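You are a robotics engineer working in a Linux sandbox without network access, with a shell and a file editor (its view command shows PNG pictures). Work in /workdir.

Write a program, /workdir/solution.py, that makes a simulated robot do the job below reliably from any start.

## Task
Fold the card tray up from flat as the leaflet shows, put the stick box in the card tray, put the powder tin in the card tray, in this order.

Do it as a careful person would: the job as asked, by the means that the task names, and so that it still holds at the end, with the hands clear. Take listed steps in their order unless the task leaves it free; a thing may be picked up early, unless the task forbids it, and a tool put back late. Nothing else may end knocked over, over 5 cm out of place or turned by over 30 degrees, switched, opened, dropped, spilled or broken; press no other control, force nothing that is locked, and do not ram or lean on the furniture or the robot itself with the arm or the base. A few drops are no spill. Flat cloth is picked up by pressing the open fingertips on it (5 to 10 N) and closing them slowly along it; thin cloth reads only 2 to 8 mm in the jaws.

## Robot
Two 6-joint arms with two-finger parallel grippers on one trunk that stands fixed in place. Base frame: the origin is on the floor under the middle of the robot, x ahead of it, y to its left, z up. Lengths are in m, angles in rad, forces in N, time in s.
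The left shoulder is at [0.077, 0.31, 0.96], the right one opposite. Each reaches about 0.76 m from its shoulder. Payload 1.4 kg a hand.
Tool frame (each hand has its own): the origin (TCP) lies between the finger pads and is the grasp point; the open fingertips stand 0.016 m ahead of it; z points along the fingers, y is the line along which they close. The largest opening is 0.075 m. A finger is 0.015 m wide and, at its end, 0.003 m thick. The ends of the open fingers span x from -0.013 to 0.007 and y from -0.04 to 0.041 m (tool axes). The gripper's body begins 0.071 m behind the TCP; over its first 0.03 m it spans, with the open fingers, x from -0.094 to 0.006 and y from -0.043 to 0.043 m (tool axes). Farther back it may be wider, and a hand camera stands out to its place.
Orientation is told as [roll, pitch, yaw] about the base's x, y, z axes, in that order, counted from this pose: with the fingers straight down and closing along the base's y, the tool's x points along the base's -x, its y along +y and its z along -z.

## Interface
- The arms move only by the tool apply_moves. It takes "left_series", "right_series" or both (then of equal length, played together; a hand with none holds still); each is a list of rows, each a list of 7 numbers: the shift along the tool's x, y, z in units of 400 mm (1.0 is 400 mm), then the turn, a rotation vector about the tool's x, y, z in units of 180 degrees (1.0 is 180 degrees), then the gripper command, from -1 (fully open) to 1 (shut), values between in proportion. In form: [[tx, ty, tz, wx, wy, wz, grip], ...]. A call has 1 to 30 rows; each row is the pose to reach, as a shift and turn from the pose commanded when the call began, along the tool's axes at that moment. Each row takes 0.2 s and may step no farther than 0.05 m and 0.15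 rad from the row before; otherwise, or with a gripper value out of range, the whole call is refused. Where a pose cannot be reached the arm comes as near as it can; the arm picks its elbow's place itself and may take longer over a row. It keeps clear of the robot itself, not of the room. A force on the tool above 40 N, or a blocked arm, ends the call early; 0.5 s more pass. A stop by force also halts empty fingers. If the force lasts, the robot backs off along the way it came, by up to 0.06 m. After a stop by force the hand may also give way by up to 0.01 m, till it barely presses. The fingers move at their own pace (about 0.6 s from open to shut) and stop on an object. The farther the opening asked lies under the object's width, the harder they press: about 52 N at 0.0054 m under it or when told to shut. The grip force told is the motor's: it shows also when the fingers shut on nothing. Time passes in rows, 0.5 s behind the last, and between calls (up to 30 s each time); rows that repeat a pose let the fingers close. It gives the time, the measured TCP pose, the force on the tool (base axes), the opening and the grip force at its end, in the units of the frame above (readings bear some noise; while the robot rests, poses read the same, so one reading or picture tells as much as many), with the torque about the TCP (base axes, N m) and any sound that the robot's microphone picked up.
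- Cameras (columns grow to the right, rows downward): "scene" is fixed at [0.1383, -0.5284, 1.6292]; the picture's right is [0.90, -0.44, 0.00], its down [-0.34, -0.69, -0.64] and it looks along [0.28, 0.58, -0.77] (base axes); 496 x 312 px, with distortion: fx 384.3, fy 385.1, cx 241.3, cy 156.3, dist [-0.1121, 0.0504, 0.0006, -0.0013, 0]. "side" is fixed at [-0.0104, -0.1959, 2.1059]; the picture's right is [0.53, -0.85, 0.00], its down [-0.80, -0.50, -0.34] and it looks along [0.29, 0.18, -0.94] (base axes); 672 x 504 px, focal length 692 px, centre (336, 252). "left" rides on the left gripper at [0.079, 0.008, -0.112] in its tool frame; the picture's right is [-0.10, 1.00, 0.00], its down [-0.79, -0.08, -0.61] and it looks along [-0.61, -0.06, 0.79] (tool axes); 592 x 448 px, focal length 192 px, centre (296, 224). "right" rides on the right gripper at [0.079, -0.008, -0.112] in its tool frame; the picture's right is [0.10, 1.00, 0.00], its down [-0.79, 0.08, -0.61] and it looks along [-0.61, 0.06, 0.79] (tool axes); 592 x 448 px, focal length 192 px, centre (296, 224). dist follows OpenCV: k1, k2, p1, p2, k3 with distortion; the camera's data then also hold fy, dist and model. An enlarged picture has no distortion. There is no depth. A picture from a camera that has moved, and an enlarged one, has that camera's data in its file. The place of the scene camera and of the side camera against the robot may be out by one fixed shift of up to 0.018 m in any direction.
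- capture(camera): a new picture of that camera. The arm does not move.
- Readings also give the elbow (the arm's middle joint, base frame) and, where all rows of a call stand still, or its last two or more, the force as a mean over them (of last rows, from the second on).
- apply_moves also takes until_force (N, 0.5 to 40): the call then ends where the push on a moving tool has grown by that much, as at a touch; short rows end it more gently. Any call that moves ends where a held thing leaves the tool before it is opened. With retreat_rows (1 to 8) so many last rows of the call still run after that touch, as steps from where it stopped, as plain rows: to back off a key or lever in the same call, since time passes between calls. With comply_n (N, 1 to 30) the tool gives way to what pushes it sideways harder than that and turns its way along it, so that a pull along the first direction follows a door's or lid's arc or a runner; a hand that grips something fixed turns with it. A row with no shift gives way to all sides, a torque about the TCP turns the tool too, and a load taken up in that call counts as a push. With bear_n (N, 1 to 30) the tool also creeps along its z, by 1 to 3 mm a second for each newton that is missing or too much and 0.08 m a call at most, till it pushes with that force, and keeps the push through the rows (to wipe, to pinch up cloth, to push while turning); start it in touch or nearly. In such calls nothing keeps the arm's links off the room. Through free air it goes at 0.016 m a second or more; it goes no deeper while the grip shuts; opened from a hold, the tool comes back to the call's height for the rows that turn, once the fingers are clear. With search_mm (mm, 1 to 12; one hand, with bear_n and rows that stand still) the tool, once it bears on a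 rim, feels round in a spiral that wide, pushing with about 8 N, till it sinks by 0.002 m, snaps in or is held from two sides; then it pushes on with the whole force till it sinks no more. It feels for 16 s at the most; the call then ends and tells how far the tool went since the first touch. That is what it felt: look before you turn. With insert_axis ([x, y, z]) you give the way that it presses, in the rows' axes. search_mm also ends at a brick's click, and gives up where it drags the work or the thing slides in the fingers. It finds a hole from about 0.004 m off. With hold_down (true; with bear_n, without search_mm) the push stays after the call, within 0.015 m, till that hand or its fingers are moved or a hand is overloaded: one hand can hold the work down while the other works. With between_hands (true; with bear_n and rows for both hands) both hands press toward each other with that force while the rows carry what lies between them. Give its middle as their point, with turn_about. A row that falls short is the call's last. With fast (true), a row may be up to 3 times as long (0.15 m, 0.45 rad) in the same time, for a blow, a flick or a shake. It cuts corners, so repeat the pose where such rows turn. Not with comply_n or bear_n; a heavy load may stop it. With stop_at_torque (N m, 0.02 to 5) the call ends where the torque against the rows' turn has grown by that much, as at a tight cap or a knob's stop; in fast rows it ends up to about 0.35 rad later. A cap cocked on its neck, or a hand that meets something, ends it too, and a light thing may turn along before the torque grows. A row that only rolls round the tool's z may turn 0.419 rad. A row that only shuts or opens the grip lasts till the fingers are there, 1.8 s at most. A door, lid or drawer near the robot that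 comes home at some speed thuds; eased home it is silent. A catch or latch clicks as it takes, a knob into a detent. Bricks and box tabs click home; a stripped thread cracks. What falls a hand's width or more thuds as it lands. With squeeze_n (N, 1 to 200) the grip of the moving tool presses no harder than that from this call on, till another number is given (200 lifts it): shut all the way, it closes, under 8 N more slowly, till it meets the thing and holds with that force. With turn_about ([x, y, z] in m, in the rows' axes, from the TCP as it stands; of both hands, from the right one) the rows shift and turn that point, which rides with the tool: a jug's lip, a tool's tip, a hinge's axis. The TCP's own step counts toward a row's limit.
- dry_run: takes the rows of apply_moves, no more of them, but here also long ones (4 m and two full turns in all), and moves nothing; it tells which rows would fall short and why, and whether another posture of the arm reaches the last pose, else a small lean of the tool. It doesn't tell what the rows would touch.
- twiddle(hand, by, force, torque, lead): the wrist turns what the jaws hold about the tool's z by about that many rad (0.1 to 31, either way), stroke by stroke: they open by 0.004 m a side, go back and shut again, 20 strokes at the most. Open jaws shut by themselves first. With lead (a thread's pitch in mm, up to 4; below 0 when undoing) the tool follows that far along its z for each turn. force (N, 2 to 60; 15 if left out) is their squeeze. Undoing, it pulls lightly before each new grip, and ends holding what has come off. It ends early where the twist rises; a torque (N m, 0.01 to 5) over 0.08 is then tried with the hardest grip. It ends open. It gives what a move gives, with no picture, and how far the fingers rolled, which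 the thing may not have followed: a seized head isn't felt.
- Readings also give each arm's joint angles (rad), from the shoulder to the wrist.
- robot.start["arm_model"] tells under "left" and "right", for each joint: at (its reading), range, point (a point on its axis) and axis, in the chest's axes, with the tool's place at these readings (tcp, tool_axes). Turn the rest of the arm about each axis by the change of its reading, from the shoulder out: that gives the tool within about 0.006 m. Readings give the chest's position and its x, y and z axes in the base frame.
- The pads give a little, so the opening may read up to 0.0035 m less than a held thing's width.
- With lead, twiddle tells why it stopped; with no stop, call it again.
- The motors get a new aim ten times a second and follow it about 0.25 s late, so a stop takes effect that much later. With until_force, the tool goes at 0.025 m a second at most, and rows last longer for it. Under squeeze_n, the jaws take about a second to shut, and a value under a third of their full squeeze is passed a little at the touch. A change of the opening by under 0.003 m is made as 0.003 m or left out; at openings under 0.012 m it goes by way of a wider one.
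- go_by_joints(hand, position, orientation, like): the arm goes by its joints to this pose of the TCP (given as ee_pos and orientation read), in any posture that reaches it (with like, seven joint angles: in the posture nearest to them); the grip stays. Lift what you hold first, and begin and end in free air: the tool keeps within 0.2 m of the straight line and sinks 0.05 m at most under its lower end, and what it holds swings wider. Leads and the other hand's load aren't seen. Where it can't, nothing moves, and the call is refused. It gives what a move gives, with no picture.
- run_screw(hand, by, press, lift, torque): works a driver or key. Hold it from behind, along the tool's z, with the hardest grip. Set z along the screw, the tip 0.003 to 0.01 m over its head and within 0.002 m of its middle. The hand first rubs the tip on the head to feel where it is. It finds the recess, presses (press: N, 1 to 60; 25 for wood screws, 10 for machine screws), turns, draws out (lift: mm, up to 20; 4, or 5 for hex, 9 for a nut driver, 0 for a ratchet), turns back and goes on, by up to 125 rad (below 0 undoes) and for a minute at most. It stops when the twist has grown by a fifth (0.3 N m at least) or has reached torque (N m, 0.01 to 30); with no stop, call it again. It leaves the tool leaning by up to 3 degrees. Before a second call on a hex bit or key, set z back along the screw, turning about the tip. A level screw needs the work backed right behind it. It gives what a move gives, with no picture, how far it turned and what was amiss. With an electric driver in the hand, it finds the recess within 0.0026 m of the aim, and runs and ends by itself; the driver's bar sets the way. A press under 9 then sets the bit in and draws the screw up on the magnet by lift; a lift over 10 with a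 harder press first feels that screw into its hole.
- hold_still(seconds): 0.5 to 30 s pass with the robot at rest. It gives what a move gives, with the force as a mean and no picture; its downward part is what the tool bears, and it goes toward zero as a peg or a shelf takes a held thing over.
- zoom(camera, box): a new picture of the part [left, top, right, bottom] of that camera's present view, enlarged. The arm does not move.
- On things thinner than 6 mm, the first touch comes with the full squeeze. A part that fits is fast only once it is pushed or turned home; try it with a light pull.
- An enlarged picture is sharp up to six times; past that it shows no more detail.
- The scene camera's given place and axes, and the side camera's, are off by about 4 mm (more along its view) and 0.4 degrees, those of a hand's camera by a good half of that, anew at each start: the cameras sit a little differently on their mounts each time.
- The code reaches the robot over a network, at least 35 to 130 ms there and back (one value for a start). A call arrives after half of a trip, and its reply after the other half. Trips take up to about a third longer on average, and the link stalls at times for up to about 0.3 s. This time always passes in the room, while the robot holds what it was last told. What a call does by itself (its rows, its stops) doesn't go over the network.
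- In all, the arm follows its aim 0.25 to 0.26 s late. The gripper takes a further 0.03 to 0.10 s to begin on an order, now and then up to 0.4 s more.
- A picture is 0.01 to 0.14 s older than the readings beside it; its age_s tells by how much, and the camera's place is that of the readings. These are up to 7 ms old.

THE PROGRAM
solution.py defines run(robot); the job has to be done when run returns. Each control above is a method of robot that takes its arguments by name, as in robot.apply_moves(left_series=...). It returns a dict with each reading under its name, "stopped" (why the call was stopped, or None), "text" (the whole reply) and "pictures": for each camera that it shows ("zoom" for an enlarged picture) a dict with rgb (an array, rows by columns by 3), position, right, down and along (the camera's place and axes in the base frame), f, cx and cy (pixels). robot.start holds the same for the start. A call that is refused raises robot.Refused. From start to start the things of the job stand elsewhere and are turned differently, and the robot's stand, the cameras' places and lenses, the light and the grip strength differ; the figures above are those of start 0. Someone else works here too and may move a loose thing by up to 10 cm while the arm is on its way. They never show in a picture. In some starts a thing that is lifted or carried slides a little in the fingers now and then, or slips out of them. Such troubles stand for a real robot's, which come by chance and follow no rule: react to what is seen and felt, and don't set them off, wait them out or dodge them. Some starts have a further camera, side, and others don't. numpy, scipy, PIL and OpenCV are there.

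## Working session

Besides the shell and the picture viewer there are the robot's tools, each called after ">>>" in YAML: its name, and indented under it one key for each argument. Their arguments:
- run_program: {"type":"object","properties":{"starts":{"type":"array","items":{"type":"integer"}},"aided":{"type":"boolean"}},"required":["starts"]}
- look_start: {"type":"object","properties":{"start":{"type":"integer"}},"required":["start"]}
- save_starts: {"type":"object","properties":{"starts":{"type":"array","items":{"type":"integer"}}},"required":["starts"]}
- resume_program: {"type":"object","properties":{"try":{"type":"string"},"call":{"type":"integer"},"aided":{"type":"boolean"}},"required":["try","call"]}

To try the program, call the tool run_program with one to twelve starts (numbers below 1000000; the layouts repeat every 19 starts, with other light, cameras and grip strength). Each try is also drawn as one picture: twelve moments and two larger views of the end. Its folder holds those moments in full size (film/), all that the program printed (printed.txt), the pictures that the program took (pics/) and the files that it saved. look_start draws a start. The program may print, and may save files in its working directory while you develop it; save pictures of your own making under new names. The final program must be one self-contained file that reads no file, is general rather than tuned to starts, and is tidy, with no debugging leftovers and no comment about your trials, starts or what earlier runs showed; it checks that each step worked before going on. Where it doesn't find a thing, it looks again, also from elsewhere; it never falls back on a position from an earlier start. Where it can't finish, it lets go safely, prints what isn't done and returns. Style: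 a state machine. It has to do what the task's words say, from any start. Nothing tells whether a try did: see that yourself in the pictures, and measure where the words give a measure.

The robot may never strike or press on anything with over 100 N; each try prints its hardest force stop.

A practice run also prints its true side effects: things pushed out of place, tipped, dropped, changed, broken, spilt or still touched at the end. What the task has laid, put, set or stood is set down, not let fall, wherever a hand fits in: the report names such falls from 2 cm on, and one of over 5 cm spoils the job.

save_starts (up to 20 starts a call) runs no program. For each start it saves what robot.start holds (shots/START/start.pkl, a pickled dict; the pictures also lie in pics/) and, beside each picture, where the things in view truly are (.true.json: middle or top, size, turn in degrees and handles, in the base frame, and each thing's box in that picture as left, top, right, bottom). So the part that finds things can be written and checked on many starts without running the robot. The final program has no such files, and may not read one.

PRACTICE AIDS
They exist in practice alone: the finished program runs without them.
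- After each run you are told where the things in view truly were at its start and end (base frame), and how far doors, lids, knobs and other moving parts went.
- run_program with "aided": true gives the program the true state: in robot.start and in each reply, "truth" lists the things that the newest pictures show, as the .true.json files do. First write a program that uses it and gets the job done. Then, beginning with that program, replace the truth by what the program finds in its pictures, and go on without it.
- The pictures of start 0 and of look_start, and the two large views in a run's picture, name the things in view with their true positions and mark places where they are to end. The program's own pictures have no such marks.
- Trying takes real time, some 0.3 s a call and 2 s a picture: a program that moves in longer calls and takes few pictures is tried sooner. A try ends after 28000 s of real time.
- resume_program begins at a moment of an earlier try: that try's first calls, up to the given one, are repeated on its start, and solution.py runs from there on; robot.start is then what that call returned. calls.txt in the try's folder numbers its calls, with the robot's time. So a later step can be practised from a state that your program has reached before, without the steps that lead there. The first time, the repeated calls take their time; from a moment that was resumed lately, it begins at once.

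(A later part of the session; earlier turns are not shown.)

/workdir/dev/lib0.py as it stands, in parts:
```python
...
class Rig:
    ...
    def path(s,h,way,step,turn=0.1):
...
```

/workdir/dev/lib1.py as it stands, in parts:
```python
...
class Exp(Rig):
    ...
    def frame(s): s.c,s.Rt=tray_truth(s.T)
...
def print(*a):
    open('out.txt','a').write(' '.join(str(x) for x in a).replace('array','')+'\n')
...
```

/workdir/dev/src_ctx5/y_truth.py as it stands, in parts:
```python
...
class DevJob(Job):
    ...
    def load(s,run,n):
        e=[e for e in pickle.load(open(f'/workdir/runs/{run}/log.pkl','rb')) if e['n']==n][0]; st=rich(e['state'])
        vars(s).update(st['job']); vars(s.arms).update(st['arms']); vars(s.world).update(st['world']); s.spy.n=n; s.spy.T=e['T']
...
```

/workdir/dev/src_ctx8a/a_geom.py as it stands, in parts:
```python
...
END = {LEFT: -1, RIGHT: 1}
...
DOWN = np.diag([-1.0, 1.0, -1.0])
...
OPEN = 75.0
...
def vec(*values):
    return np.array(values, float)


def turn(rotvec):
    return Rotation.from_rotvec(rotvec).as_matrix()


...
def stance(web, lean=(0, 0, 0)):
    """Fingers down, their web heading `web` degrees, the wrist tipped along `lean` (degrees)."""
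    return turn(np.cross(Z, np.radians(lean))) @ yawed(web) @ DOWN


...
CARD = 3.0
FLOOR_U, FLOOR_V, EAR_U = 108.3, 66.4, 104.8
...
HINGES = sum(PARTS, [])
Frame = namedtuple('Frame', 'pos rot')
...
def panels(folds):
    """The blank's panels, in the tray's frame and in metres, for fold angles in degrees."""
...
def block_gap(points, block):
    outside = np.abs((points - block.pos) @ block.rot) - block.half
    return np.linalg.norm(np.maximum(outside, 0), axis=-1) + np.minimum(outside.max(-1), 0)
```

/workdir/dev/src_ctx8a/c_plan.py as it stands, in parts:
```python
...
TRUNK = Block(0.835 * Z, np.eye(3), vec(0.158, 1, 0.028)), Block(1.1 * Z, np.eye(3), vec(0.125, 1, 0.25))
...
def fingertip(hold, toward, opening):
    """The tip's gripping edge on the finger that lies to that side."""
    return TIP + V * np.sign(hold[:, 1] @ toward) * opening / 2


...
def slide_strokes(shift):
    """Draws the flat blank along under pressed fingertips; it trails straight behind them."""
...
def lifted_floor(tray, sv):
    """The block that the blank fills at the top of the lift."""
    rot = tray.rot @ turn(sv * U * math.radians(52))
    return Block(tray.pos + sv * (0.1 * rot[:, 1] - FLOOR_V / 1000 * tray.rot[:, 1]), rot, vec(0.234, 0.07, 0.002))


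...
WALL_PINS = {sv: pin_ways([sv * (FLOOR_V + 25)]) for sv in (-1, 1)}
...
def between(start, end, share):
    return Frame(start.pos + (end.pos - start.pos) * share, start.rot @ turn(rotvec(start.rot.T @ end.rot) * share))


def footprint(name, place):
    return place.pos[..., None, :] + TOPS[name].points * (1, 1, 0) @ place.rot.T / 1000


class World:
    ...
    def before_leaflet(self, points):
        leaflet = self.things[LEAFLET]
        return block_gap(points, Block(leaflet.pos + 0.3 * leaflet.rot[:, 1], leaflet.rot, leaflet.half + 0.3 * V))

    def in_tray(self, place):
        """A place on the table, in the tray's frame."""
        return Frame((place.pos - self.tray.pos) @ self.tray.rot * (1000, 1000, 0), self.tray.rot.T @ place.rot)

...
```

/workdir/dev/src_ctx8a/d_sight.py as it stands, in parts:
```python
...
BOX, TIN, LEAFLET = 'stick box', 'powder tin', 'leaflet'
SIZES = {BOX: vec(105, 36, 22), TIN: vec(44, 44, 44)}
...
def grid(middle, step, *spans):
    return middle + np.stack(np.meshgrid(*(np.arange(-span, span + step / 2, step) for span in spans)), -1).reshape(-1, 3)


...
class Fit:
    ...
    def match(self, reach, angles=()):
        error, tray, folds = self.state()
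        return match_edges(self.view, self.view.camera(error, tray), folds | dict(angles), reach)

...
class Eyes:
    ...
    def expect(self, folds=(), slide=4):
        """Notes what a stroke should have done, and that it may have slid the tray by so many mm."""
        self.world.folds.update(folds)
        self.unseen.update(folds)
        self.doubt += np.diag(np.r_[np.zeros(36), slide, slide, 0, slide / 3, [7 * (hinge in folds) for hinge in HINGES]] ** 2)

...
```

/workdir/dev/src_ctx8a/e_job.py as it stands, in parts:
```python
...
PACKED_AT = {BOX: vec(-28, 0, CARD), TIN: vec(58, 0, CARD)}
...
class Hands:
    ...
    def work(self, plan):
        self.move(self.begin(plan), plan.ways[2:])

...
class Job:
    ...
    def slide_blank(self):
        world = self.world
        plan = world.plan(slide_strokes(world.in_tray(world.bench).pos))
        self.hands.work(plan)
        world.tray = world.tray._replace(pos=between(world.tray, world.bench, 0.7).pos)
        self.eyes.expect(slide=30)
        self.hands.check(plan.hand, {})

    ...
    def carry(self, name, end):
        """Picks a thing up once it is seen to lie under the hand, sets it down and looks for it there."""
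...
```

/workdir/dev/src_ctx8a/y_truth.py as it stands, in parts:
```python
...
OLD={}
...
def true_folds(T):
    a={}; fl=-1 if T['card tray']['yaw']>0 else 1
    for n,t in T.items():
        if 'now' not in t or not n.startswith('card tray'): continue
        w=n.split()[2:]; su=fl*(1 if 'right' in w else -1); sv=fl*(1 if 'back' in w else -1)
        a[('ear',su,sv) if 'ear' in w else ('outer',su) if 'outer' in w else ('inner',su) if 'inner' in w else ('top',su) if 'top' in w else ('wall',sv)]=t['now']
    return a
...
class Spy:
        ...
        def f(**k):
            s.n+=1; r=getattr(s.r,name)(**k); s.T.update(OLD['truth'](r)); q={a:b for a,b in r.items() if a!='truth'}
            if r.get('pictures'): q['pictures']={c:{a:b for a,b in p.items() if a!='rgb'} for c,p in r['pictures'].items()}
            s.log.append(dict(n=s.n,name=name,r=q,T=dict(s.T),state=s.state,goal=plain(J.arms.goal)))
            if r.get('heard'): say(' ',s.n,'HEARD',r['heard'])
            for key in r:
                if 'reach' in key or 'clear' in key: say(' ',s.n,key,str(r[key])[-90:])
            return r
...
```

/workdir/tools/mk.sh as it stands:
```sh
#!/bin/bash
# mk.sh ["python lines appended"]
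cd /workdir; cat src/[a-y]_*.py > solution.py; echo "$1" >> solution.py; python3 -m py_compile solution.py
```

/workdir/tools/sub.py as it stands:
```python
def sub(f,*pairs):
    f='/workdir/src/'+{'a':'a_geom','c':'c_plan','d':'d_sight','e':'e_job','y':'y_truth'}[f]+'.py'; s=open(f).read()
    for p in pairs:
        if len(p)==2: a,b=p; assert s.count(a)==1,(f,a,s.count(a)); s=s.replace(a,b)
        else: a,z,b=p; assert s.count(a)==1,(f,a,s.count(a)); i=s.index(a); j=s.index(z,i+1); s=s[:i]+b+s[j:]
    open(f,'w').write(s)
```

View /workdir/runs/068_start14/film.png

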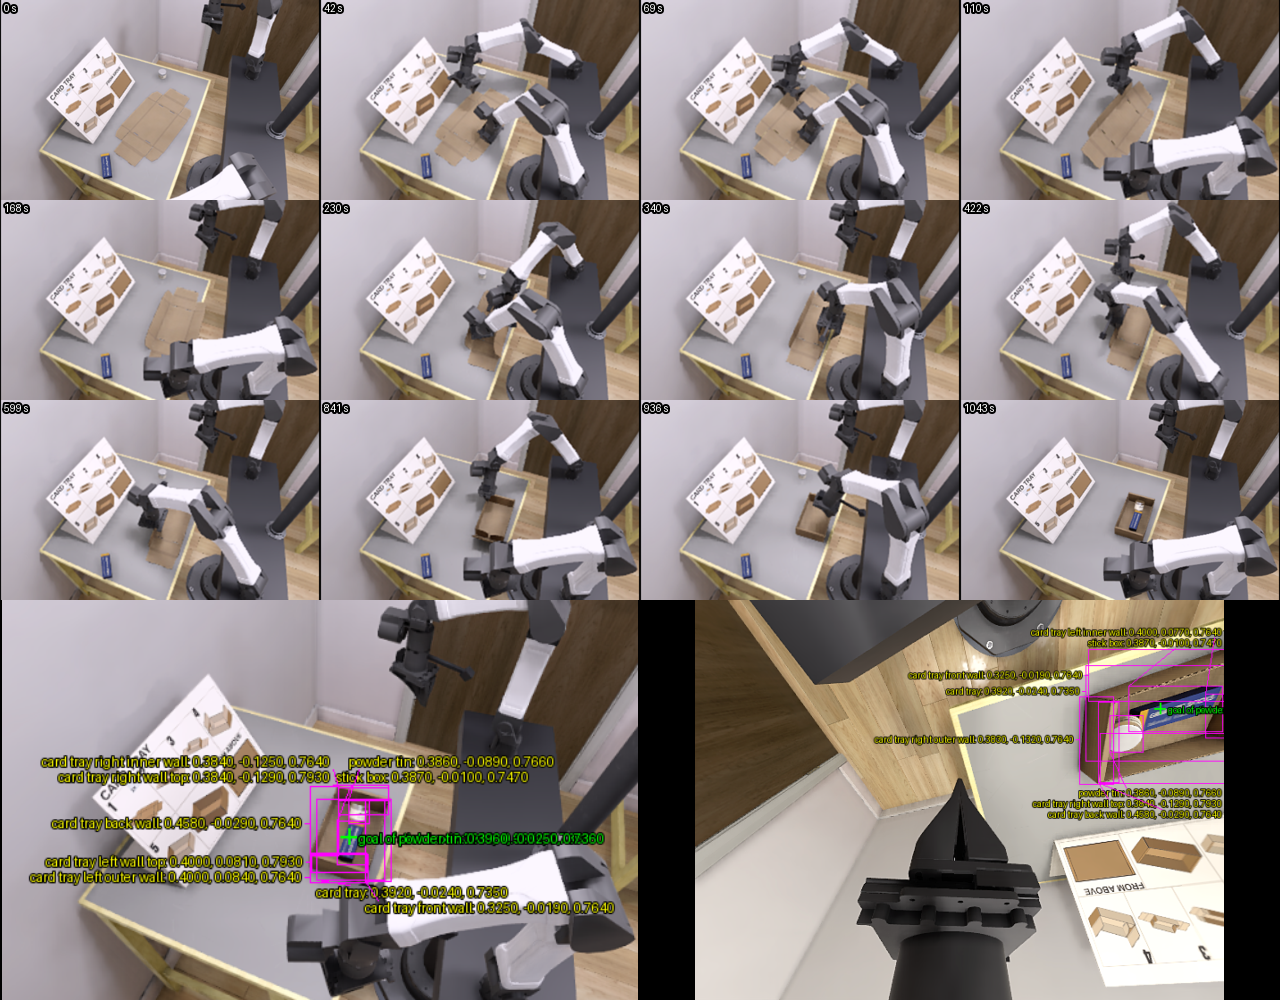

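```bash
cd /workdir && cat > tools/bite.py <<'EOF'
import sys,pickle,glob,re,numpy as np
sys.path.insert(0,'/workdir')
S={}; exec(''.join(open(f).read() for f in sorted(glob.glob('/workdir/src/[a-y]_*.py'))),S); globals().update({k:v for k,v in S.items() if k[0]!='_'})
for run in sys.argv[1:]:
    L=pickle.load(open(f'/workdir/runs/{run}/log.pkl','rb')); E={e['n']:e for e in L['log']}
    lines_=open(f'/workdir/runs/{run}/out.txt').read().split('\n'); grp=[]
    for l in lines_:
        m=re.match(r' (\d+) ([lr]) \[(-?\d+) (-?\d+) (-?\d+)\] \[',l)
        if m: grp.append(m)
        elif 'crease_walls' in l and grp:
            h='left' if grp[0][2]=='l' else 'right'; sv=1 if int(grp[0][4])>0 else -1; out=[]; z0=None
            for k,m in enumerate(grp):
                e=E[int(m[1])]; r=e['r']; R=Rotation.from_euler('xyz',r[h+'_orientation']).as_matrix()@DOWN; c,Rt=OLD['tray_truth'](e['T'])
                if k==0: o=Rt[:,1]*sv; pt=fingertip(R,o,75)
                z=1000*r[h+'_ee_pos'][2]+(R@pt)[2]; f=true_folds(e['T']); a,b=f['wall',-sv],f['wall',sv]
                edge=132.8*np.sin(np.radians(a))+58.7*np.sin(np.radians(a+b)); out.append((z,edge,np.degrees(np.arcsin(-R[:,2]@o))))
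            z0=out[2][0]
            print(run,l.split('|')[0][:75],'table',int(grp[0][5])+3)
            print('   z',' '.join('%.1f'%(z-z0) for z,e,t in out[:6]),'| bite',' '.join('%.1f'%(e-z+z0) for z,e,t in out[4:9]),'|',' '.join('%.0f'%(e-z+z0) for z,e,t in out[12:]),'| lean',' '.join('%.1f'%t for z,e,t in out[:7]))
            grp=[]
EOF
python3 tools/bite.py 068_start{0,1,5,8,12,14}; for s in 0 5 8 14; do echo == $s; grep -v "^ [0-9]* [lr] \[" runs/068_start$s/out.txt | grep -E "ERR|TROU|END|pack|reach" | cut -c1-170; done
```

```text
068_start0 8 crease_walls room 19 l [-75 -135]0[0 -5] pin [-20 91]120[23 13]  table 1
   z 0.7 0.9 0.0 0.5 2.7 18.3 | bite -1.0 -0.9 -1.4 -1.8 -0.6 | 11 11 10 10 11 10 19 31 35 | lean 2.9 2.8 3.2 3.4 3.2 3.2 3.2
068_start1 8 crease_walls room 20 r [50 -135]180[12 -5] pin [0 91]60[-12 7] TROUBLE 46 table 5
   z 0.0 0.5 0.0 0.1 2.8 18.2 | bite -0.4 -0.1 -1.0 -94.7 -53.1 | -13 -43 -73 -99 -125 -138 -123 -122 -120 | lean 2.2 2.2 2.5 2.7 2.4 2.6 2.1
068_start1 65 crease_walls room 20 r [50 -135]180[12 -5] pin [0 91]60[-12 7] TROUBLE 1 table 5
   z -0.0 0.2 0.0 0.1 2.4 33.4 | bite -2.1 -33.4 -66.0 -96.2 -55.3 | -15 -42 -74 -99 -124 -139 -124 -122 -121 | lean 2.3 2.3 2.9 2.9 2.7 15.4 15.3
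068_start1 120 crease_walls room 20 r [50 -135]180[12 -5] pin [0 91]60[-12 7] TROUBLE  table 5
   z 0.1 0.3 0.0 0.2 2.5 33.4 | bite -0.5 -33.4 -64.7 -95.0 -54.7 | -15 -44 -72 -99 -125 -138 -124 -121 -120 | lean 2.1 2.2 2.2 2.2 2.1 15.4 15.1
068_start5 8 crease_walls room 20 r [50 -135]180[0 -5] pin [0 91]60[-23 13]  table 2
   z 0.4 1.1 0.0 0.2 2.3 18.2 | bite -1.3 -1.2 -1.7 -2.0 -0.9 | 10 10 9 8 9 9 15 28 33 | lean 5.3 5.3 5.7 5.5 5.6 5.8 5.5
068_start8 27 crease_walls room 19 r [20 -135]180[12 -5] pin [-20 91]150[-23 13]  table 5
   z 0.5 0.8 0.0 0.1 2.0 17.1 | bite -0.7 -0.6 -1.3 -2.1 -0.7 | 9 9 8 8 8 2 23 40 44 | lean -0.3 -0.2 0.1 0.0 -0.1 -0.1 -0.4
068_start12 8 crease_walls room 20 l [-50 135]0[-23 5] pin [0 -91]143[37 0] TROUBLE 48  table 6
   z 2.4 3.0 0.0 1.6 8.1 24.1 | bite -3.1 -2.8 -3.6 -3.7 -2.0 | 8 7 7 6 4 -117 -95 -91 -96 | lean 4.9 4.6 5.1 5.1 5.1 5.0 4.7
068_start12 66 crease_walls room 9 r [75 -135]180[23 -5] pin [0 91]60[0 0] TROUBLE 102  table 7
   z 0.9 2.1 0.0 1.2 5.6 21.5 | bite 11.1 11.1 3.5 -85.3 -41.4 | 10 9 -63 -85 -112 -124 -109 -108 -105 | lean 6.7 6.6 6.8 7.1 7.0 8.0 7.2
068_start12 121 crease_walls room 9 r [75 -135]180[23 -5] pin [0 91]60[0 0] TROUBLE 157 table 7
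   z 0.8 2.1 0.0 0.9 5.5 21.3 | bite 14.9 14.3 3.6 -83.8 -42.7 | 10 9 -64 -86 -112 -124 -108 -108 -105 | lean 6.9 6.9 7.1 7.0 7.3 8.3 7.0
068_start14 8 crease_walls room 19 r [75 135]180[23 5] pin [20 -91]179[-7 -12]  table 6
   z 4.9 4.9 0.0 3.0 10.8 25.4 | bite -5.5 -6.3 -6.0 -5.8 -3.6 | 5 4 5 3 3 2 5 16 17 | lean 4.7 4.5 4.7 4.7 4.6 4.5 4.1
== 0
358 pack stick box | W 90 89 L e 90 90 o 90 88 91 R e 90 90 o 90 88 91 @[351 -55] 3 
375 pack powder tin | W 90 89 L e 90 90 o 90 88 91 R e 90 90 o 90 88 91 @[351 -55] 3 
END 396 sim 978 real 1164 cpu 83
== 5
358 pack stick box | W 89 90 L e 90 90 o 90 88 91 R e 90 90 o 90 89 90 @[394 -35] 5 
375 pack powder tin | W 89 90 L e 90 90 o 90 88 91 R e 90 90 o 90 89 90 @[394 -35] 5 
END 396 sim 1004 real 1166 cpu 84
== 8
 76 l ERR tray[1 10 -8]
392 pack stick box | W 89 90 L e 90 90 o 90 89 90 R e 90 90 o 90 89 91 @[395 -14] -0 
409 pack powder tin | W 89 90 L e 90 90 o 90 89 90 R e 90 90 o 90 89 91 @[397 -14] -0 
END 430 sim 1040 real 1229 cpu 89
== 14
376 pack stick box | W 89 90 L e 90 90 o 90 89 90 R e 90 90 o 90 88 91 @[392 -25] -5 
403 pack powder tin | W 89 90 L e 90 90 o 90 89 90 R e 90 90 o 90 88 91 @[392 -24] -5 
END 424 sim 1043 real 1224 cpu 90
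```

```bash
cd /workdir && for s in 0 5 8 14; do echo == $s; grep -B8 -m1 crease_walls runs/068_start$s/out.txt | sed 's/ L e [^@]*@/ @/' | cut -c1-130; done; grep -E "^(376|403)" runs/068_start14/out.txt | cut -c1-30; python3 - <<'EOF'
import pickle,numpy as np
for s in (0,5,8,14):
    L=pickle.load(open(f'/workdir/runs/068_start{s}/log.pkl','rb'))
    if s==14:
      for e in L['log']:
        if e['state'].startswith('pack st'): print(e['n'],e['name'][:5],np.round(e['r']['left_ee_pos'],3),np.round(e['r']['left_orientation'],2),e['r']['left_grip_width'],e['T']['stick box']['centre'],e['T']['stick box']['yaw']) if e['name']=='apply_moves' else 0
EOF
```

```text
== 0
 40 l [-75 -122 35] [1 7 0] F [1 -6 -2] w75 W 2 13 @[357 -8] -29 tilt 13
 41 l [-75 -114 67] [1 8 -1] F [0 -10 -2] w75 W 3 22 @[359 -10] -29 tilt 22
 42 l [-75 -99 97] [1 8 -2] F [0 -3 -2] w75 W 4 32 @[364 -12] -29 tilt 32
 43 l [-75 -77 125] [1 8 -1] F [-3 -11 0] w75 W 4 43 @[371 -16] -29 tilt 43
 44 l [-75 -49 141] [1 -5 -2] F [0 -6 -1] w75 W 4 49 @[375 -19] -29 tilt 49
 45 l [-75 -44 125] [0 -13 2] F [1 -2 4] w75 W 4 48 @[374 -18] -29 tilt 48
 46 l [-75 -42 125] [1 -3 -1] F [0 3 0] w30 W 6 51 @[377 -19] -29 tilt 51
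 48 l [-75 -16 125] [-1 -4 5] F [-1 -8 2] w2 W 34 50 @[376 -19] -29 tilt 51
8 crease_walls room 19 l [-75 -135]0[0 -5] pin [-20 91]120[23 13] | W 47 26 @[368 -39] 2 
== 5
 37 r [50 -122 35] [-2 7 -2] F [-1 -6 -2] w75 W 2 12 @[375 -12] 26 tilt 12
 38 r [50 -114 67] [-2 8 -1] F [-1 -1 -2] w75 W 3 22 @[378 -11] 26 tilt 22
 39 r [50 -99 97] [-2 9 -1] F [0 -3 -3] w75 W 4 31 @[382 -9] 26 tilt 32
 40 r [50 -77 126] [-1 8 -2] F [3 -8 -1] w75 W 4 42 @[389 -5] 26 tilt 43
 41 r [50 -49 142] [-1 -4 -2] F [0 -7 -1] w75 W 4 49 @[394 -3] 26 tilt 49
 42 r [50 -44 126] [0 -14 4] F [0 -4 5] w75 W 4 47 @[393 -4] 26 tilt 47
 43 r [50 -42 126] [-1 -7 -1] F [-1 7 0] w30 W 6 50 @[395 -2] 26 tilt 50
 45 r [50 -16 126] [1 -5 5] F [2 -8 1] w2 W 36 49 @[394 -3] 26 tilt 50
8 crease_walls room 20 r [50 -135]180[0 -5] pin [0 91]60[-23 13] | W 46 26 @[405 -26] 3 
== 8
 60 r [20 -114 71] [-1 6 -3] F [0 -11 -1] w75 W 3 21 @[496 -31] 29 tilt 22
 61 r [20 -99 101] [0 5 -5] F [0 -7 -1] w75 W 4 30 @[500 -29] 29 tilt 31
 62 r [20 -77 129] [0 7 -1] F [0 -10 -1] w75 W 4 42 @[507 -24] 29 tilt 43
 63 r [20 -49 145] [0 -12 3] F [-1 -12 0] w75 W 4 49 @[512 -22] 29 tilt 50
 64 r [20 -44 129] [0 -9 4] F [0 1 3] w75 W 4 52 @[514 -21] 29 tilt 52
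 65 r [20 -42 129] [-1 6 -4] F [1 8 0] w30 W 4 55 @[517 -19] 29 tilt 55
 67 r [20 -16 129] [-1 9 8] F [0 -8 0] w2 W 22 60 @[520 -17] 29 tilt 60
 76 l ERR tray[1 10 -8]
27 crease_walls room 19 r [20 -135]180[12 -5] pin [-20 91]150[-23 13] | W 47 32 @[398 -4] 2 
== 14
 40 r [75 122 39] [1 -6 -3] F [1 7 -2] w75 W 12 1 @[482 21] -21 tilt 12
 41 r [75 114 72] [1 -7 -4] F [-3 10 0] w75 W 21 3 @[480 22] -21 tilt 21
 42 r [75 99 102] [2 -4 -8] F [-7 13 -2] w75 W 29 4 @[476 24] -21 tilt 29
 43 r [75 77 130] [2 -3 -3] F [-4 9 0] w75 W 41 4 @[468 27] -21 tilt 41
 44 r [75 49 146] [1 7 0] F [-6 11 1] w75 W 49 4 @[462 29] -21 tilt 49
 45 r [75 44 130] [-1 17 9] F [-4 7 2] w75 W 47 4 @[464 28] -21 tilt 47
 46 r [75 42 130] [-1 10 5] F [6 -4 0] w30 W 50 6 @[462 29] -21 tilt 50
 48 r [75 16 130] [-2 12 9] F [-4 8 4] w2 W 45 42 @[465 28] -21 tilt 46
8 crease_walls room 19 r [75 135]180[23 5] pin [20 -91]179[-7 -12] | W 24 50 @[383 3] -5 
376 pack stick box | W 89 90 L
403 pack powder tin | W 89 90 
377 apply [0.597 0.31  0.854] [-0.13 -0.68 -0.84] 0.0748 [0.627, 0.289, 0.744] 117.0
378 apply [0.641 0.295 0.832] [ 0.1 -0.8 -1.2] 0.0748 [0.627, 0.289, 0.744] 117.0
381 apply [0.622 0.299 0.823] [ 0.05 -0.79 -1.13] 0.0748 [0.627, 0.289, 0.744] 117.0
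384 apply [0.619 0.31  0.83 ] [ 0.05 -0.53 -1.13] 0.0748 [0.627, 0.289, 0.744] 117.0
387 apply [0.622 0.3   0.823] [ 0.05 -0.79 -1.12] 0.0748 [0.627, 0.289, 0.744] 117.0
390 apply [0.62  0.308 0.756] [ 0.05 -0.53 -1.13] 0.0748 [0.627, 0.289, 0.744] 117.0
392 apply [0.619 0.308 0.753] [ 0.05 -0.53 -1.13] 0.0354 [0.628, 0.289, 0.744] 117.0
394 apply [0.619 0.31  0.848] [ 0.05 -0.53 -1.13] 0.0354 [0.625, 0.289, 0.838] 117.0
395 apply [0.391 0.007 0.848] [ 0.04 -0.53 -1.67] 0.0354 [0.391, -0.008, 0.836] 86.0
398 apply [0.382 0.003 0.758] [ 0.01 -0.56 -1.66] 0.0522 [0.386, -0.011, 0.747] 85.0
400 apply [0.386 0.001 0.85 ] [ 0.02 -0.57 -1.66] 0.0522 [0.386, -0.011, 0.747] 85.0
402 apply [0.279 0.34  0.941] [0.   0.   0.53] 0.0 [0.386, -0.011, 0.747] 85.0
```

```bash
cd /workdir && cat tools/sub.py tools/fake2.py | head -70; python3 - <<'EOF'
import sys; sys.path.insert(0,'tools')
from sub import sub
sub('c',
("def lift_strokes(sv):","def lift_strokes(sv, lean):"),
("stance(90 + 90 * END[hand], 5 * out)","stance(90 + 90 * END[hand], lean * out)"),
("""((143, 124, OPEN, 3, 0), (115, 140, OPEN, 1.5, 0),
                                                        (110, 124, OPEN, 1.5, 0), (108, 124, 30, 1.5, 0),""",
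"""((143, 124, OPEN, 4, 0), (115, 138, OPEN, 3, 0),
                                                        (110, 124, OPEN, 2, 0), (108, 124, 30, 1.5, 0),"""),
("def drag_strokes(folds):",'''def lift_gap(tray, sv):
    """How far the blank stays from the robot's trunk while it is lifted."""
    hinge = -sv * FLOOR_V / 1000 * V
    points = np.vstack([(BLANK[sv * (BLANK - hinge)[:, 1] > 0] - hinge) @ turn(sv * U * angle).T + hinge
                        for angle in np.radians(range(15, 60, 8))])
    return np.min([block_gap(tray.pos[..., None, :] + points @ tray.rot.T, block) for block in TRUNK], (0, -1))


def drag_strokes(folds):'''),
("    def in_the_way(self, bench, gap=0.004):",'''    def stiff_walls(self):
        """The long walls that the blank can be lifted by; one that is already creased would buckle."""
        return [sv for sv in (1, -1) if self.folds['wall', sv] < self.folds['wall', -sv] + 6]

    def lifting_place(self):
        """A place near the bench where the blank, turned as it is, lies clear and can be lifted."""
        places = grid(self.bench.pos, 0.01, 0.12, 0.12, 0)
        outline = places[:, None] + BLANK @ self.tray.rot.T
        room = np.min([self.before_leaflet(outline)] + [block_gap(outline, self.things[name]) + 0.015 for name in SIZES], (0, -1))
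        room = np.minimum(room, np.max([lift_gap(Frame(places, self.tray.rot), sv) - 0.01 for sv in self.stiff_walls()], 0))
        return Frame(places[np.argmax(np.minimum(room, 0.025) - np.linalg.norm(places - self.bench.pos, axis=1) / 5)], self.tray.rot)

    def in_the_way(self, bench, gap=0.004):'''),
("""    def packed(self, name):
        corners = (footprint(name, self.things[name]) - self.tray.pos) @ self.tray.rot
        return (abs(corners[:, :2]) < (0.105, 0.07)).all()
""",'''    def outline(self, name):
        """A thing's footprint in the tray's frame."""
        return 1000 * (footprint(name, self.things[name]) - self.tray.pos) @ self.tray.rot[:, :2]

    def packed(self, name):
        return (abs(self.outline(name)) < (105, 70)).all()

    def packing_place(self, name):
        """The box goes to the left; the tin goes in the middle of the room that is left beside it."""
        u = -28 if name == BOX else (self.outline(BOX)[:, 0].max() + INSIDE_U) / 2
        return Frame(vec(u, 0, CARD), np.eye(3))
'''))
sub('a',("FLOOR_U, FLOOR_V, EAR_U = 108.3, 66.4, 104.8","FLOOR_U, FLOOR_V, EAR_U, INSIDE_U = 108.3, 66.4, 104.8, 99"),
("def panel_blocks(tray, folds):",'''# Points along the edges of the flat blank's panels.
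BLANK = np.vstack([np.linspace(corners, np.roll(corners, 1, 0), 4, endpoint=False).reshape(-1, 3)
                   for corners, _ in panels(dict.fromkeys(HINGES, 0)).values()])


def panel_blocks(tray, folds):'''))
sub('e',("PACKED_AT = {BOX: vec(-28, 0, CARD), TIN: vec(58, 0, CARD)}\n",""),
("    TRIES = 5\n","    TRIES = 6\n"),
("        self.cleared, self.seated = set(), set()\n","        self.cleared, self.seated, self.attempt = set(), set(), 0\n"),
("            visits[state] += 1\n","            self.attempt = visits[state]\n            visits[state] += 1\n"),
("    def next_state(self):",'''    def varied(self, *values):
        """A step that has to be done again is done a little differently."""
        return values[self.attempt % len(values)]

    def next_state(self):'''),
("""        for name in SIZES:
            if not world.packed(name):
                return self.pack, name
        return None
""","""        if not world.packed(BOX) or not world.packed(TIN) and world.packing_place(TIN).pos[0] > 66:
            return self.pack, BOX
        return None if world.packed(TIN) else (self.pack, TIN)
"""),
("        plans = {sv: world.plan(lift_strokes(sv)","        hand, ways = plans[sv].hand",
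"""        plans = {sv: world.plan(lift_strokes(sv, self.varied(8, 8, 11, 6)), WALL_PINS[-sv], [lifted_floor(world.tray, sv)])
                 for sv in world.stiff_walls() if lift_gap(world.tray, sv) > 0.01}
        sv = max(plans, key=lambda side: plans[side].score, default=None)
        if sv is None or plans[sv].room < 0 and math.dist(world.tray.pos, world.lifting_place().pos) > 0.025:
            return self.slide_blank()
"""),
("        world = self.world\n        plan = world.plan(slide_strokes","        self.eyes.expect(slide=30)",
"""        world, place = self.world, self.world.lifting_place()
        plan = world.plan(slide_strokes(world.in_tray(place).pos))
        self.hands.work(plan)
        world.tray = between(world.tray, place, 0.8)
"""),
("self.carry(name, Frame(PACKED_AT[name], np.eye(3)))","self.carry(name, self.world.packing_place(name))"))
sub('y',("'survey clear_away crease_walls","'survey clear_away slide_blank crease_walls"))
EOF
grep -n "def crease_walls" -A32 src/e_job.py | head -50
```

```text
def sub(f,*pairs):
    f='/workdir/src/'+{'a':'a_geom','c':'c_plan','d':'d_sight','e':'e_job','y':'y_truth'}[f]+'.py'; s=open(f).read()
    for p in pairs:
        if len(p)==2: a,b=p; assert s.count(a)==1,(f,a,s.count(a)); s=s.replace(a,b)
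        else: a,z,b=p; assert s.count(a)==1,(f,a,s.count(a)); i=s.index(a); j=s.index(z,i+1); s=s[:i]+b+s[j:]
    open(f,'w').write(s)
"""plans the whole job offline: python3 tools/fake2.py "range(19)" [v]"""
exec(open('/workdir/tools/vis.py').read())
from multiprocessing import Pool
class Fake:
    class Refused(Exception): pass
    def __init__(s,n): s.start,T=shot(n); s.start['truth']=list(T.values()); s.rows=0; s.n=n; s.worst=(99,'')
    def apply_moves(s,**k):
        r=dict(s.start,stopped=None,truth=[],pictures={},text=''); G=J.arms.goal
        for h in HANDS:
            r[h+'_ee_pos']=G[h].pos; r[h+'_orientation']=OLD['to_rpy'](G[h].rot); r[h+'_grip_width']=G[h].opening/1000 or (.036 if SPY.state[:4] in('pack','clea') else .002)
            if h+'_series' in k:
                a=np.vstack([np.zeros(7),k[h+'_series']]); s.rows+=len(a)-1; Q=Rotation.from_rotvec(a[:,3:6]*math.pi)
                if np.linalg.norm(np.diff(a[:,:3],axis=0),axis=1).max()*.4>.05 or (Q[:-1].inv()*Q[1:]).magnitude().max()>.15: say('STEP TOO LONG')
        if k.get('squeeze_n')==10 and 'roll' in SPY.state: J.arms.clicks+=2
        return r
    def go_by_joints(s,**k): return dict(stopped=None)
    hold_still=capture=go_by_joints
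def look(s,h,**k):
    if s.world.tray is None: s.world.tray=Frame(*OLD['tray_truth'](SPY.T))
    s.unseen=set(); return None,None
def locate(s,n,*a):
    T=SPY.T; s.world.things.setdefault(n,Block(vec(*T[n]['centre']),yawed(T[n]['yaw']*(n==BOX)),SIZES[n]/2000)); return True
class NoView:
    def camera(s,*a): pass
Eyes.look,Eyes.locate,Eyes.view=look,locate,lambda s,h:NoView()
table=lambda:rich(pickle.load(open(f'/workdir/shots/{SPY.r.n}/table.pkl','rb')))
find_leaflet=lambda *a:(1,table()[0]); find_rims=lambda *a:table()[1]
CRAMPED=-999
@wrap(World,'plan')
def _(old,s,*a,**k):
    p=old(s,*a,**k)
    WHY[id(p.ways)]=why(s,p,k.get('touched',HINGES))
    if 'touched' in k and not SPY.plan: SPY.plan=f'room {p.room:.0f} <{WHY[id(p.ways)]}> {p.hand[0]} {p.room-p.score:.0f}'
    return p
WHY={}
def why(W,p,touched):
    R={}; B={}
    for tag,h,ways,t in [('',p.hand,p.ways,touched)]+([('P',OTHER[p.hand],[p.pin],HINGES[:2] if p.pin.at[2]>20 else ())] if p.pin else []):
        g=goal_of(W.tray,stacked(ways)); q=joints(h,g.pos,g.rot); q=np.stack([q,strained(h,q,g.wrench)]); b=B[tag]=arm_balls(h,q,g.opening)
        for j in range(6): R[f'{tag}j{j+1}']=2*np.degrees(np.minimum(q-JOINT_LOW,JOINT_HIGH-q)[...,j]).min()
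        R[tag+'trunk']=1000*(np.minimum(*(block_gap(b,x) for x in TRUNK))-RADII)[...,:30].min(); R[tag+'table']=1000*(b[0,...,2]-RADII-W.tray.pos[2])[...,8:].min()
        for n,(bl,first,sl) in zip(W.things|panel_blocks(W.tray,W.folds),W.obstacles(t)): R[tag+(n[0] if isinstance(n,tuple) else n[-3:])+str(len(R))*0]=min(1000*(block_gap(b[0],bl)-RADII+sl)[...,first:].min(),R.get(tag+n[0],99))
    if p.pin: R['arms']=1000*arm_gap(B['P'],B['']).min(); R['grip']=pin_grip(stacked([p.pin]),p.ways)[0]/2
    k=min(R,key=R.get); return k if R[k]<p.room+1 else 'other'
@wrap(Hands,'work')
def _(old,s,p): old(s,p)
_begin=Hands.begin
def begin(s,p): SPY.plan=SPY.plan.replace(f' {p.hand[0]} ',f' <{WHY[id(p.ways)]}> {p.hand[0]} ',1); return _begin(s,p)
Hands.begin=begin
def one(n):
    os.makedirs(f'/tmp/fake/{n}',exist_ok=True); os.chdir(f'/tmp/fake/{n}'); open('out.txt','w'); sys.stdout=open(os.devnull,'w')
    f=Fake(n); run(f); o=open('out.txt').read(); b=J.world.bench
    if len(sys.argv)>2 or 'Error' in o: return o
    return f'{n} {I(b.pos[:2]*1000)} {heading(b.rot[:,1]):.0f}: '+' '.join(re.sub('fold_|_end|_walls|_away| |stick|powder','',m[0]).replace('-1','-').replace('1','+')+' '+m[1]+m[2]+',' for m in re.findall(r'^\d+ (.*?) room (-?\d+) <(\w+)',o,re.M) if int(m[1])<12 or 'clear' in m[0])+' '+' '.join(re.findall('TROUBLE.*|STEP.*',o))[:100]
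if __name__=='__main__':
    for o in Pool(2).imap(one,eval(sys.argv[1])): print(o)
221:    def crease_walls(self):
222-        """Lifts the blank against one pinned wall and lays it down by the other, which creases both."""
223-        world, hands = self.world, self.hands
224-        plans = {sv: world.plan(lift_strokes(sv, self.varied(8, 8, 11, 6)), WALL_PINS[-sv], [lifted_floor(world.tray, sv)])
225-                 for sv in world.stiff_walls() if lift_gap(world.tray, sv) > 0.01}
226-        sv = max(plans, key=lambda side: plans[side].score, default=None)
227-        if sv is None or plans[sv].room < 0 and math.dist(world.tray.pos, world.lifting_place().pos) > 0.025:
228-            return self.slide_blank()
229-        hand, ways = plans[sv].hand, plans[sv].ways
230-        hands.move(hands.begin(plans[sv]), ways[2:4])
231-        table = 1000 * (self.arms.pose(hand)[0] - self.arms.goal[hand].pos) * Z
232-        hands.move(hand, [way._replace(at=way.at + table) for way in ways[4:]])
233-        self.eyes.expect({('wall', sv): 0, ('wall', -sv): 0})
234-        if not self.arms.holds(hand):
235-            raise Trouble('the edge slipped off the finger')
236-        hands.unpin()
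237-        grip = ways[-1]._replace(force=0 * Z, wait=0)
238-        hinge = vec(grip.at[0], -sv * FLOOR_V, 30)
239-        hands.move(hand, [grip._replace(at=hinge + 2 * FLOOR_V * swung(sv * V, Z, angle)) for angle in (35, 20, 0)])
240-        self.eyes.expect({('wall', sv): 90, ('wall', -sv): 28}, 15)
241-        self.drag(hand, sv, 50)
242-
243-    def slide_blank(self):
244-        world, place = self.world, self.world.lifting_place()
245-        plan = world.plan(slide_strokes(world.in_tray(place).pos))
246-        self.hands.work(plan)
247-        world.tray = between(world.tray, place, 0.8)
248-        self.eyes.expect(slide=30)
249-        self.hands.check(plan.hand, {})
250-
251-    def move_tray(self):
252-        plan = self.world.plan(drag_strokes(self.world.folds))
253-        sv = int(np.sign(plan.ways[-1].at[1]))
```

```bash
cd /workdir && python3 - <<'EOF'
import sys; sys.path.insert(0,'tools')
from sub import sub
sub('c',("abs(way_out[1]) / 90) + 2 * Z","abs(way_out[1]) / 90, 1e-9) + 2 * Z"))
EOF
time OMP_NUM_THREADS=1 python3 tools/fake2.py "range(19)"; for n in $(seq 0 18); do echo -n "$n: "; grep -E "slide|crease" /tmp/fake/$n/out.txt | cut -c1-110 | tr '\n' ';' | sed 's/crease_walls//g'; echo; done
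```

```text
0 [380   0] 0: clearbox 17j4, raise+ 9arms, roll+ 6inner, raise- 8arms, roll- 6inner, 
1 [365   0] 0: raise+ 9arms, roll+ 6inner, raise- 8arms, roll- 6inner, 
2 [350   0] 0: clearbox 20other, raise+ 9arms, roll+ 6inner, raise- 9arms, roll- 6inner, 
3 [395  15] -6: roll+ 3arms, raise- 8arms, roll- 6inner, 
4 [380   0] 0: raise+ 9arms, roll+ 6inner, raise- 8arms, roll- 6inner, 
5 [380 -15] 0: raise+ 9arms, roll+ 6inner, raise- 8arms, roll- 6inner, 
6 [410  15] 0: raise+ 8arms, roll+ 6inner, raise- 8arms, roll- 6inner, packtin 5ear, 
7 [380  15] 6: raise+ 9arms, roll+ 6inner, raise- 8arms, roll- 6inner, 
8 [395   0] 0: cleartin 20other, raise+ 8arms, roll+ 6inner, raise- 8arms, roll- 6inner, 
9 [380   0] 0: raise+ 9arms, roll+ 6inner, raise- 8arms, roll- 6inner, packbox 11j3, 
10 [335  30] 12: cleartin 20other, ear+- 2Ptrunk, raise+ 7arms, roll+ 6inner, ear-- -8trunk, raise- 8arms, roll- 6inner, 
11 [425  90] -6: clearbox 20other, roll+ 6inner, raise- 9arms, roll- 6inner, 
12 [365  15] 6: cleartin 20other, raise+ 9arms, roll+ 6inner, raise- 8arms, roll- 6inner, 
13 [395 -15] -6: clearbox 20other, roll+ 2arms, raise- 8arms, roll- 6inner, 
14 [395   0] 0: raise+ 8arms, roll+ 6inner, raise- 8arms, roll- 6inner, 
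15 [395   0] 0: raise+ 8arms, roll+ 6inner, raise- 8arms, roll- 6inner, 
16 [365   0] 0: raise+ 9arms, roll+ 6inner, raise- 8arms, roll- 6inner, 
17 [380   0] 6: clearbox 20other, raise+ 9arms, roll+ 6inner, raise- 8arms, roll- 6inner, 
18 [380   0] 0: raise+ 9arms, roll+ 6inner, raise- 8arms, roll- 6inner, 
0: 20  room 20 <other> l [-75 -135]0[0 -8] pin [-50 91]120[23 13] | W 50 28 @[380 0] 0 ;
1: 4 slide_blank room 20 <other> l [100 44]120[0 0] | W 0 0 @[334 1] 37 ;4 slide_blank room 20 <other> l [100 44]120[0 0] | W 0 0 @[334 1] 37 ;14  room 19 <other> l [-20 135]0[0 8] pin [20 -91]84[32 -18] | W 28 50 @[365 0] 0 ;
2: 20 slide_blank room 20 <other> l [-69 90]0[0 0] | W 0 0 @[341 -6] -2 ;20 slide_blank room 20 <other> l [-69 90]0[0 0] | W 0 0 @[341 -6] -2 ;29  room 13 <other> l [-50 135]0[-12 8] pin [0 -91]177[-13 -23] | W 28 50 @[350 0] 0 ;
3: 4  room 20 <arms> l [-75 135]0[-12 8] pin [-50 -91]-151[-7 -12] | W 28 50 @[395 15] -6 ;
4: 4  room 20 <arms> l [-50 135]0[-12 8] pin [-20 -91]-151[-7 -12] | W 28 50 @[380 0] 0 ;
5: 4  room 20 <grip> r [50 -135]180[0 -8] pin [0 91]60[-23 13] | W 50 28 @[380 -15] 0 ;
6: 4  room 20 <arms> l [-75 135]0[-12 8] pin [-50 -91]-151[-7 -12] | W 28 50 @[410 15] 0 ;
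7: 4  room 20 <other> l [-20 135]0[-12 8] pin [0 -91]-151[-7 -12] | W 28 50 @[380 15] 6 ;
8: 20  room 19 <Pj6> r [50 -135]180[0 -8] pin [0 91]150[-23 13] | W 50 28 @[395 0] 0 ;
9: 4  room 20 <arms> r [50 -135]180[12 -8] pin [0 91]-37[-37 0] | W 50 28 @[380 0] 0 ;
10: 20  room 20 <grip> l [-50 135]0[-23 8] pin [0 -91]143[37 0] | W 28 50 @[335 30] 12 ;
11: 21 slide_blank room 20 <other> l [-100 -88]120[0 0] | W 0 0 @[464 76] 29 ;21 slide_blank room 20 <other> l [-100 -88]120[0 0] | W 0 0 @[464 76] 29 ;31  room 20 <arms> l [-75 135]0[-12 8] pin [-50 -91]-151[-7 -12] | W 28 50 @[425 90] -6 ;
12: 4 slide_blank room 20 <other> l [100 20]90[0 0] | W 0 0 @[343 67] 35 ;4 slide_blank room 20 <other> l [100 20]90[0 0] | W 0 0 @[343 67] 35 ;29  room 20 <grip> r [50 -135]180[12 -8] pin [0 91]60[-12 7] | W 50 28 @[365 15] 6 ;
13: 21  room 20 <grip> l [-50 -135]0[-12 -8] pin [0 91]-150[32 18] | W 50 28 @[395 -15] -6 ;
14: 4  room 20 <arms> l [-50 -135]0[-12 -8] pin [0 91]-143[37 0] | W 50 28 @[395 0] 0 ;
15: 4  room 19 <arms> l [-50 -135]0[-12 -8] pin [0 91]-143[37 0] | W 50 28 @[395 0] 0 ;
16: 4  room 20 <grip> l [-50 135]0[0 8] pin [0 -91]157[18 -32] | W 28 50 @[365 0] 0 ;
17: 20  room 13 <grip> l [-50 135]0[-12 8] pin [20 -91]143[37 0] | W 28 50 @[380 0] 6 ;
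18: 4  room 20 <grip> l [-50 -135]0[0 -8] pin [0 91]147[23 13] | W 50 28 @[380 0] 0 ;
real	2m46.694s
user	4m59.894s
sys	0m15.912s
```

```bash
cd /workdir && python3 - <<'EOF'
import sys; sys.path.insert(0,'tools')
from sub import sub
sub('e',("lift_gap(world.tray, sv) > 0.01}","lift_gap(world.tray, sv) > 0.005 - 0.003 * self.attempt}"))
EOF
tools/mk.sh "MAX_TROUBLE=4; SLOW=('crease','slide')"
```

```text
(no output)
```

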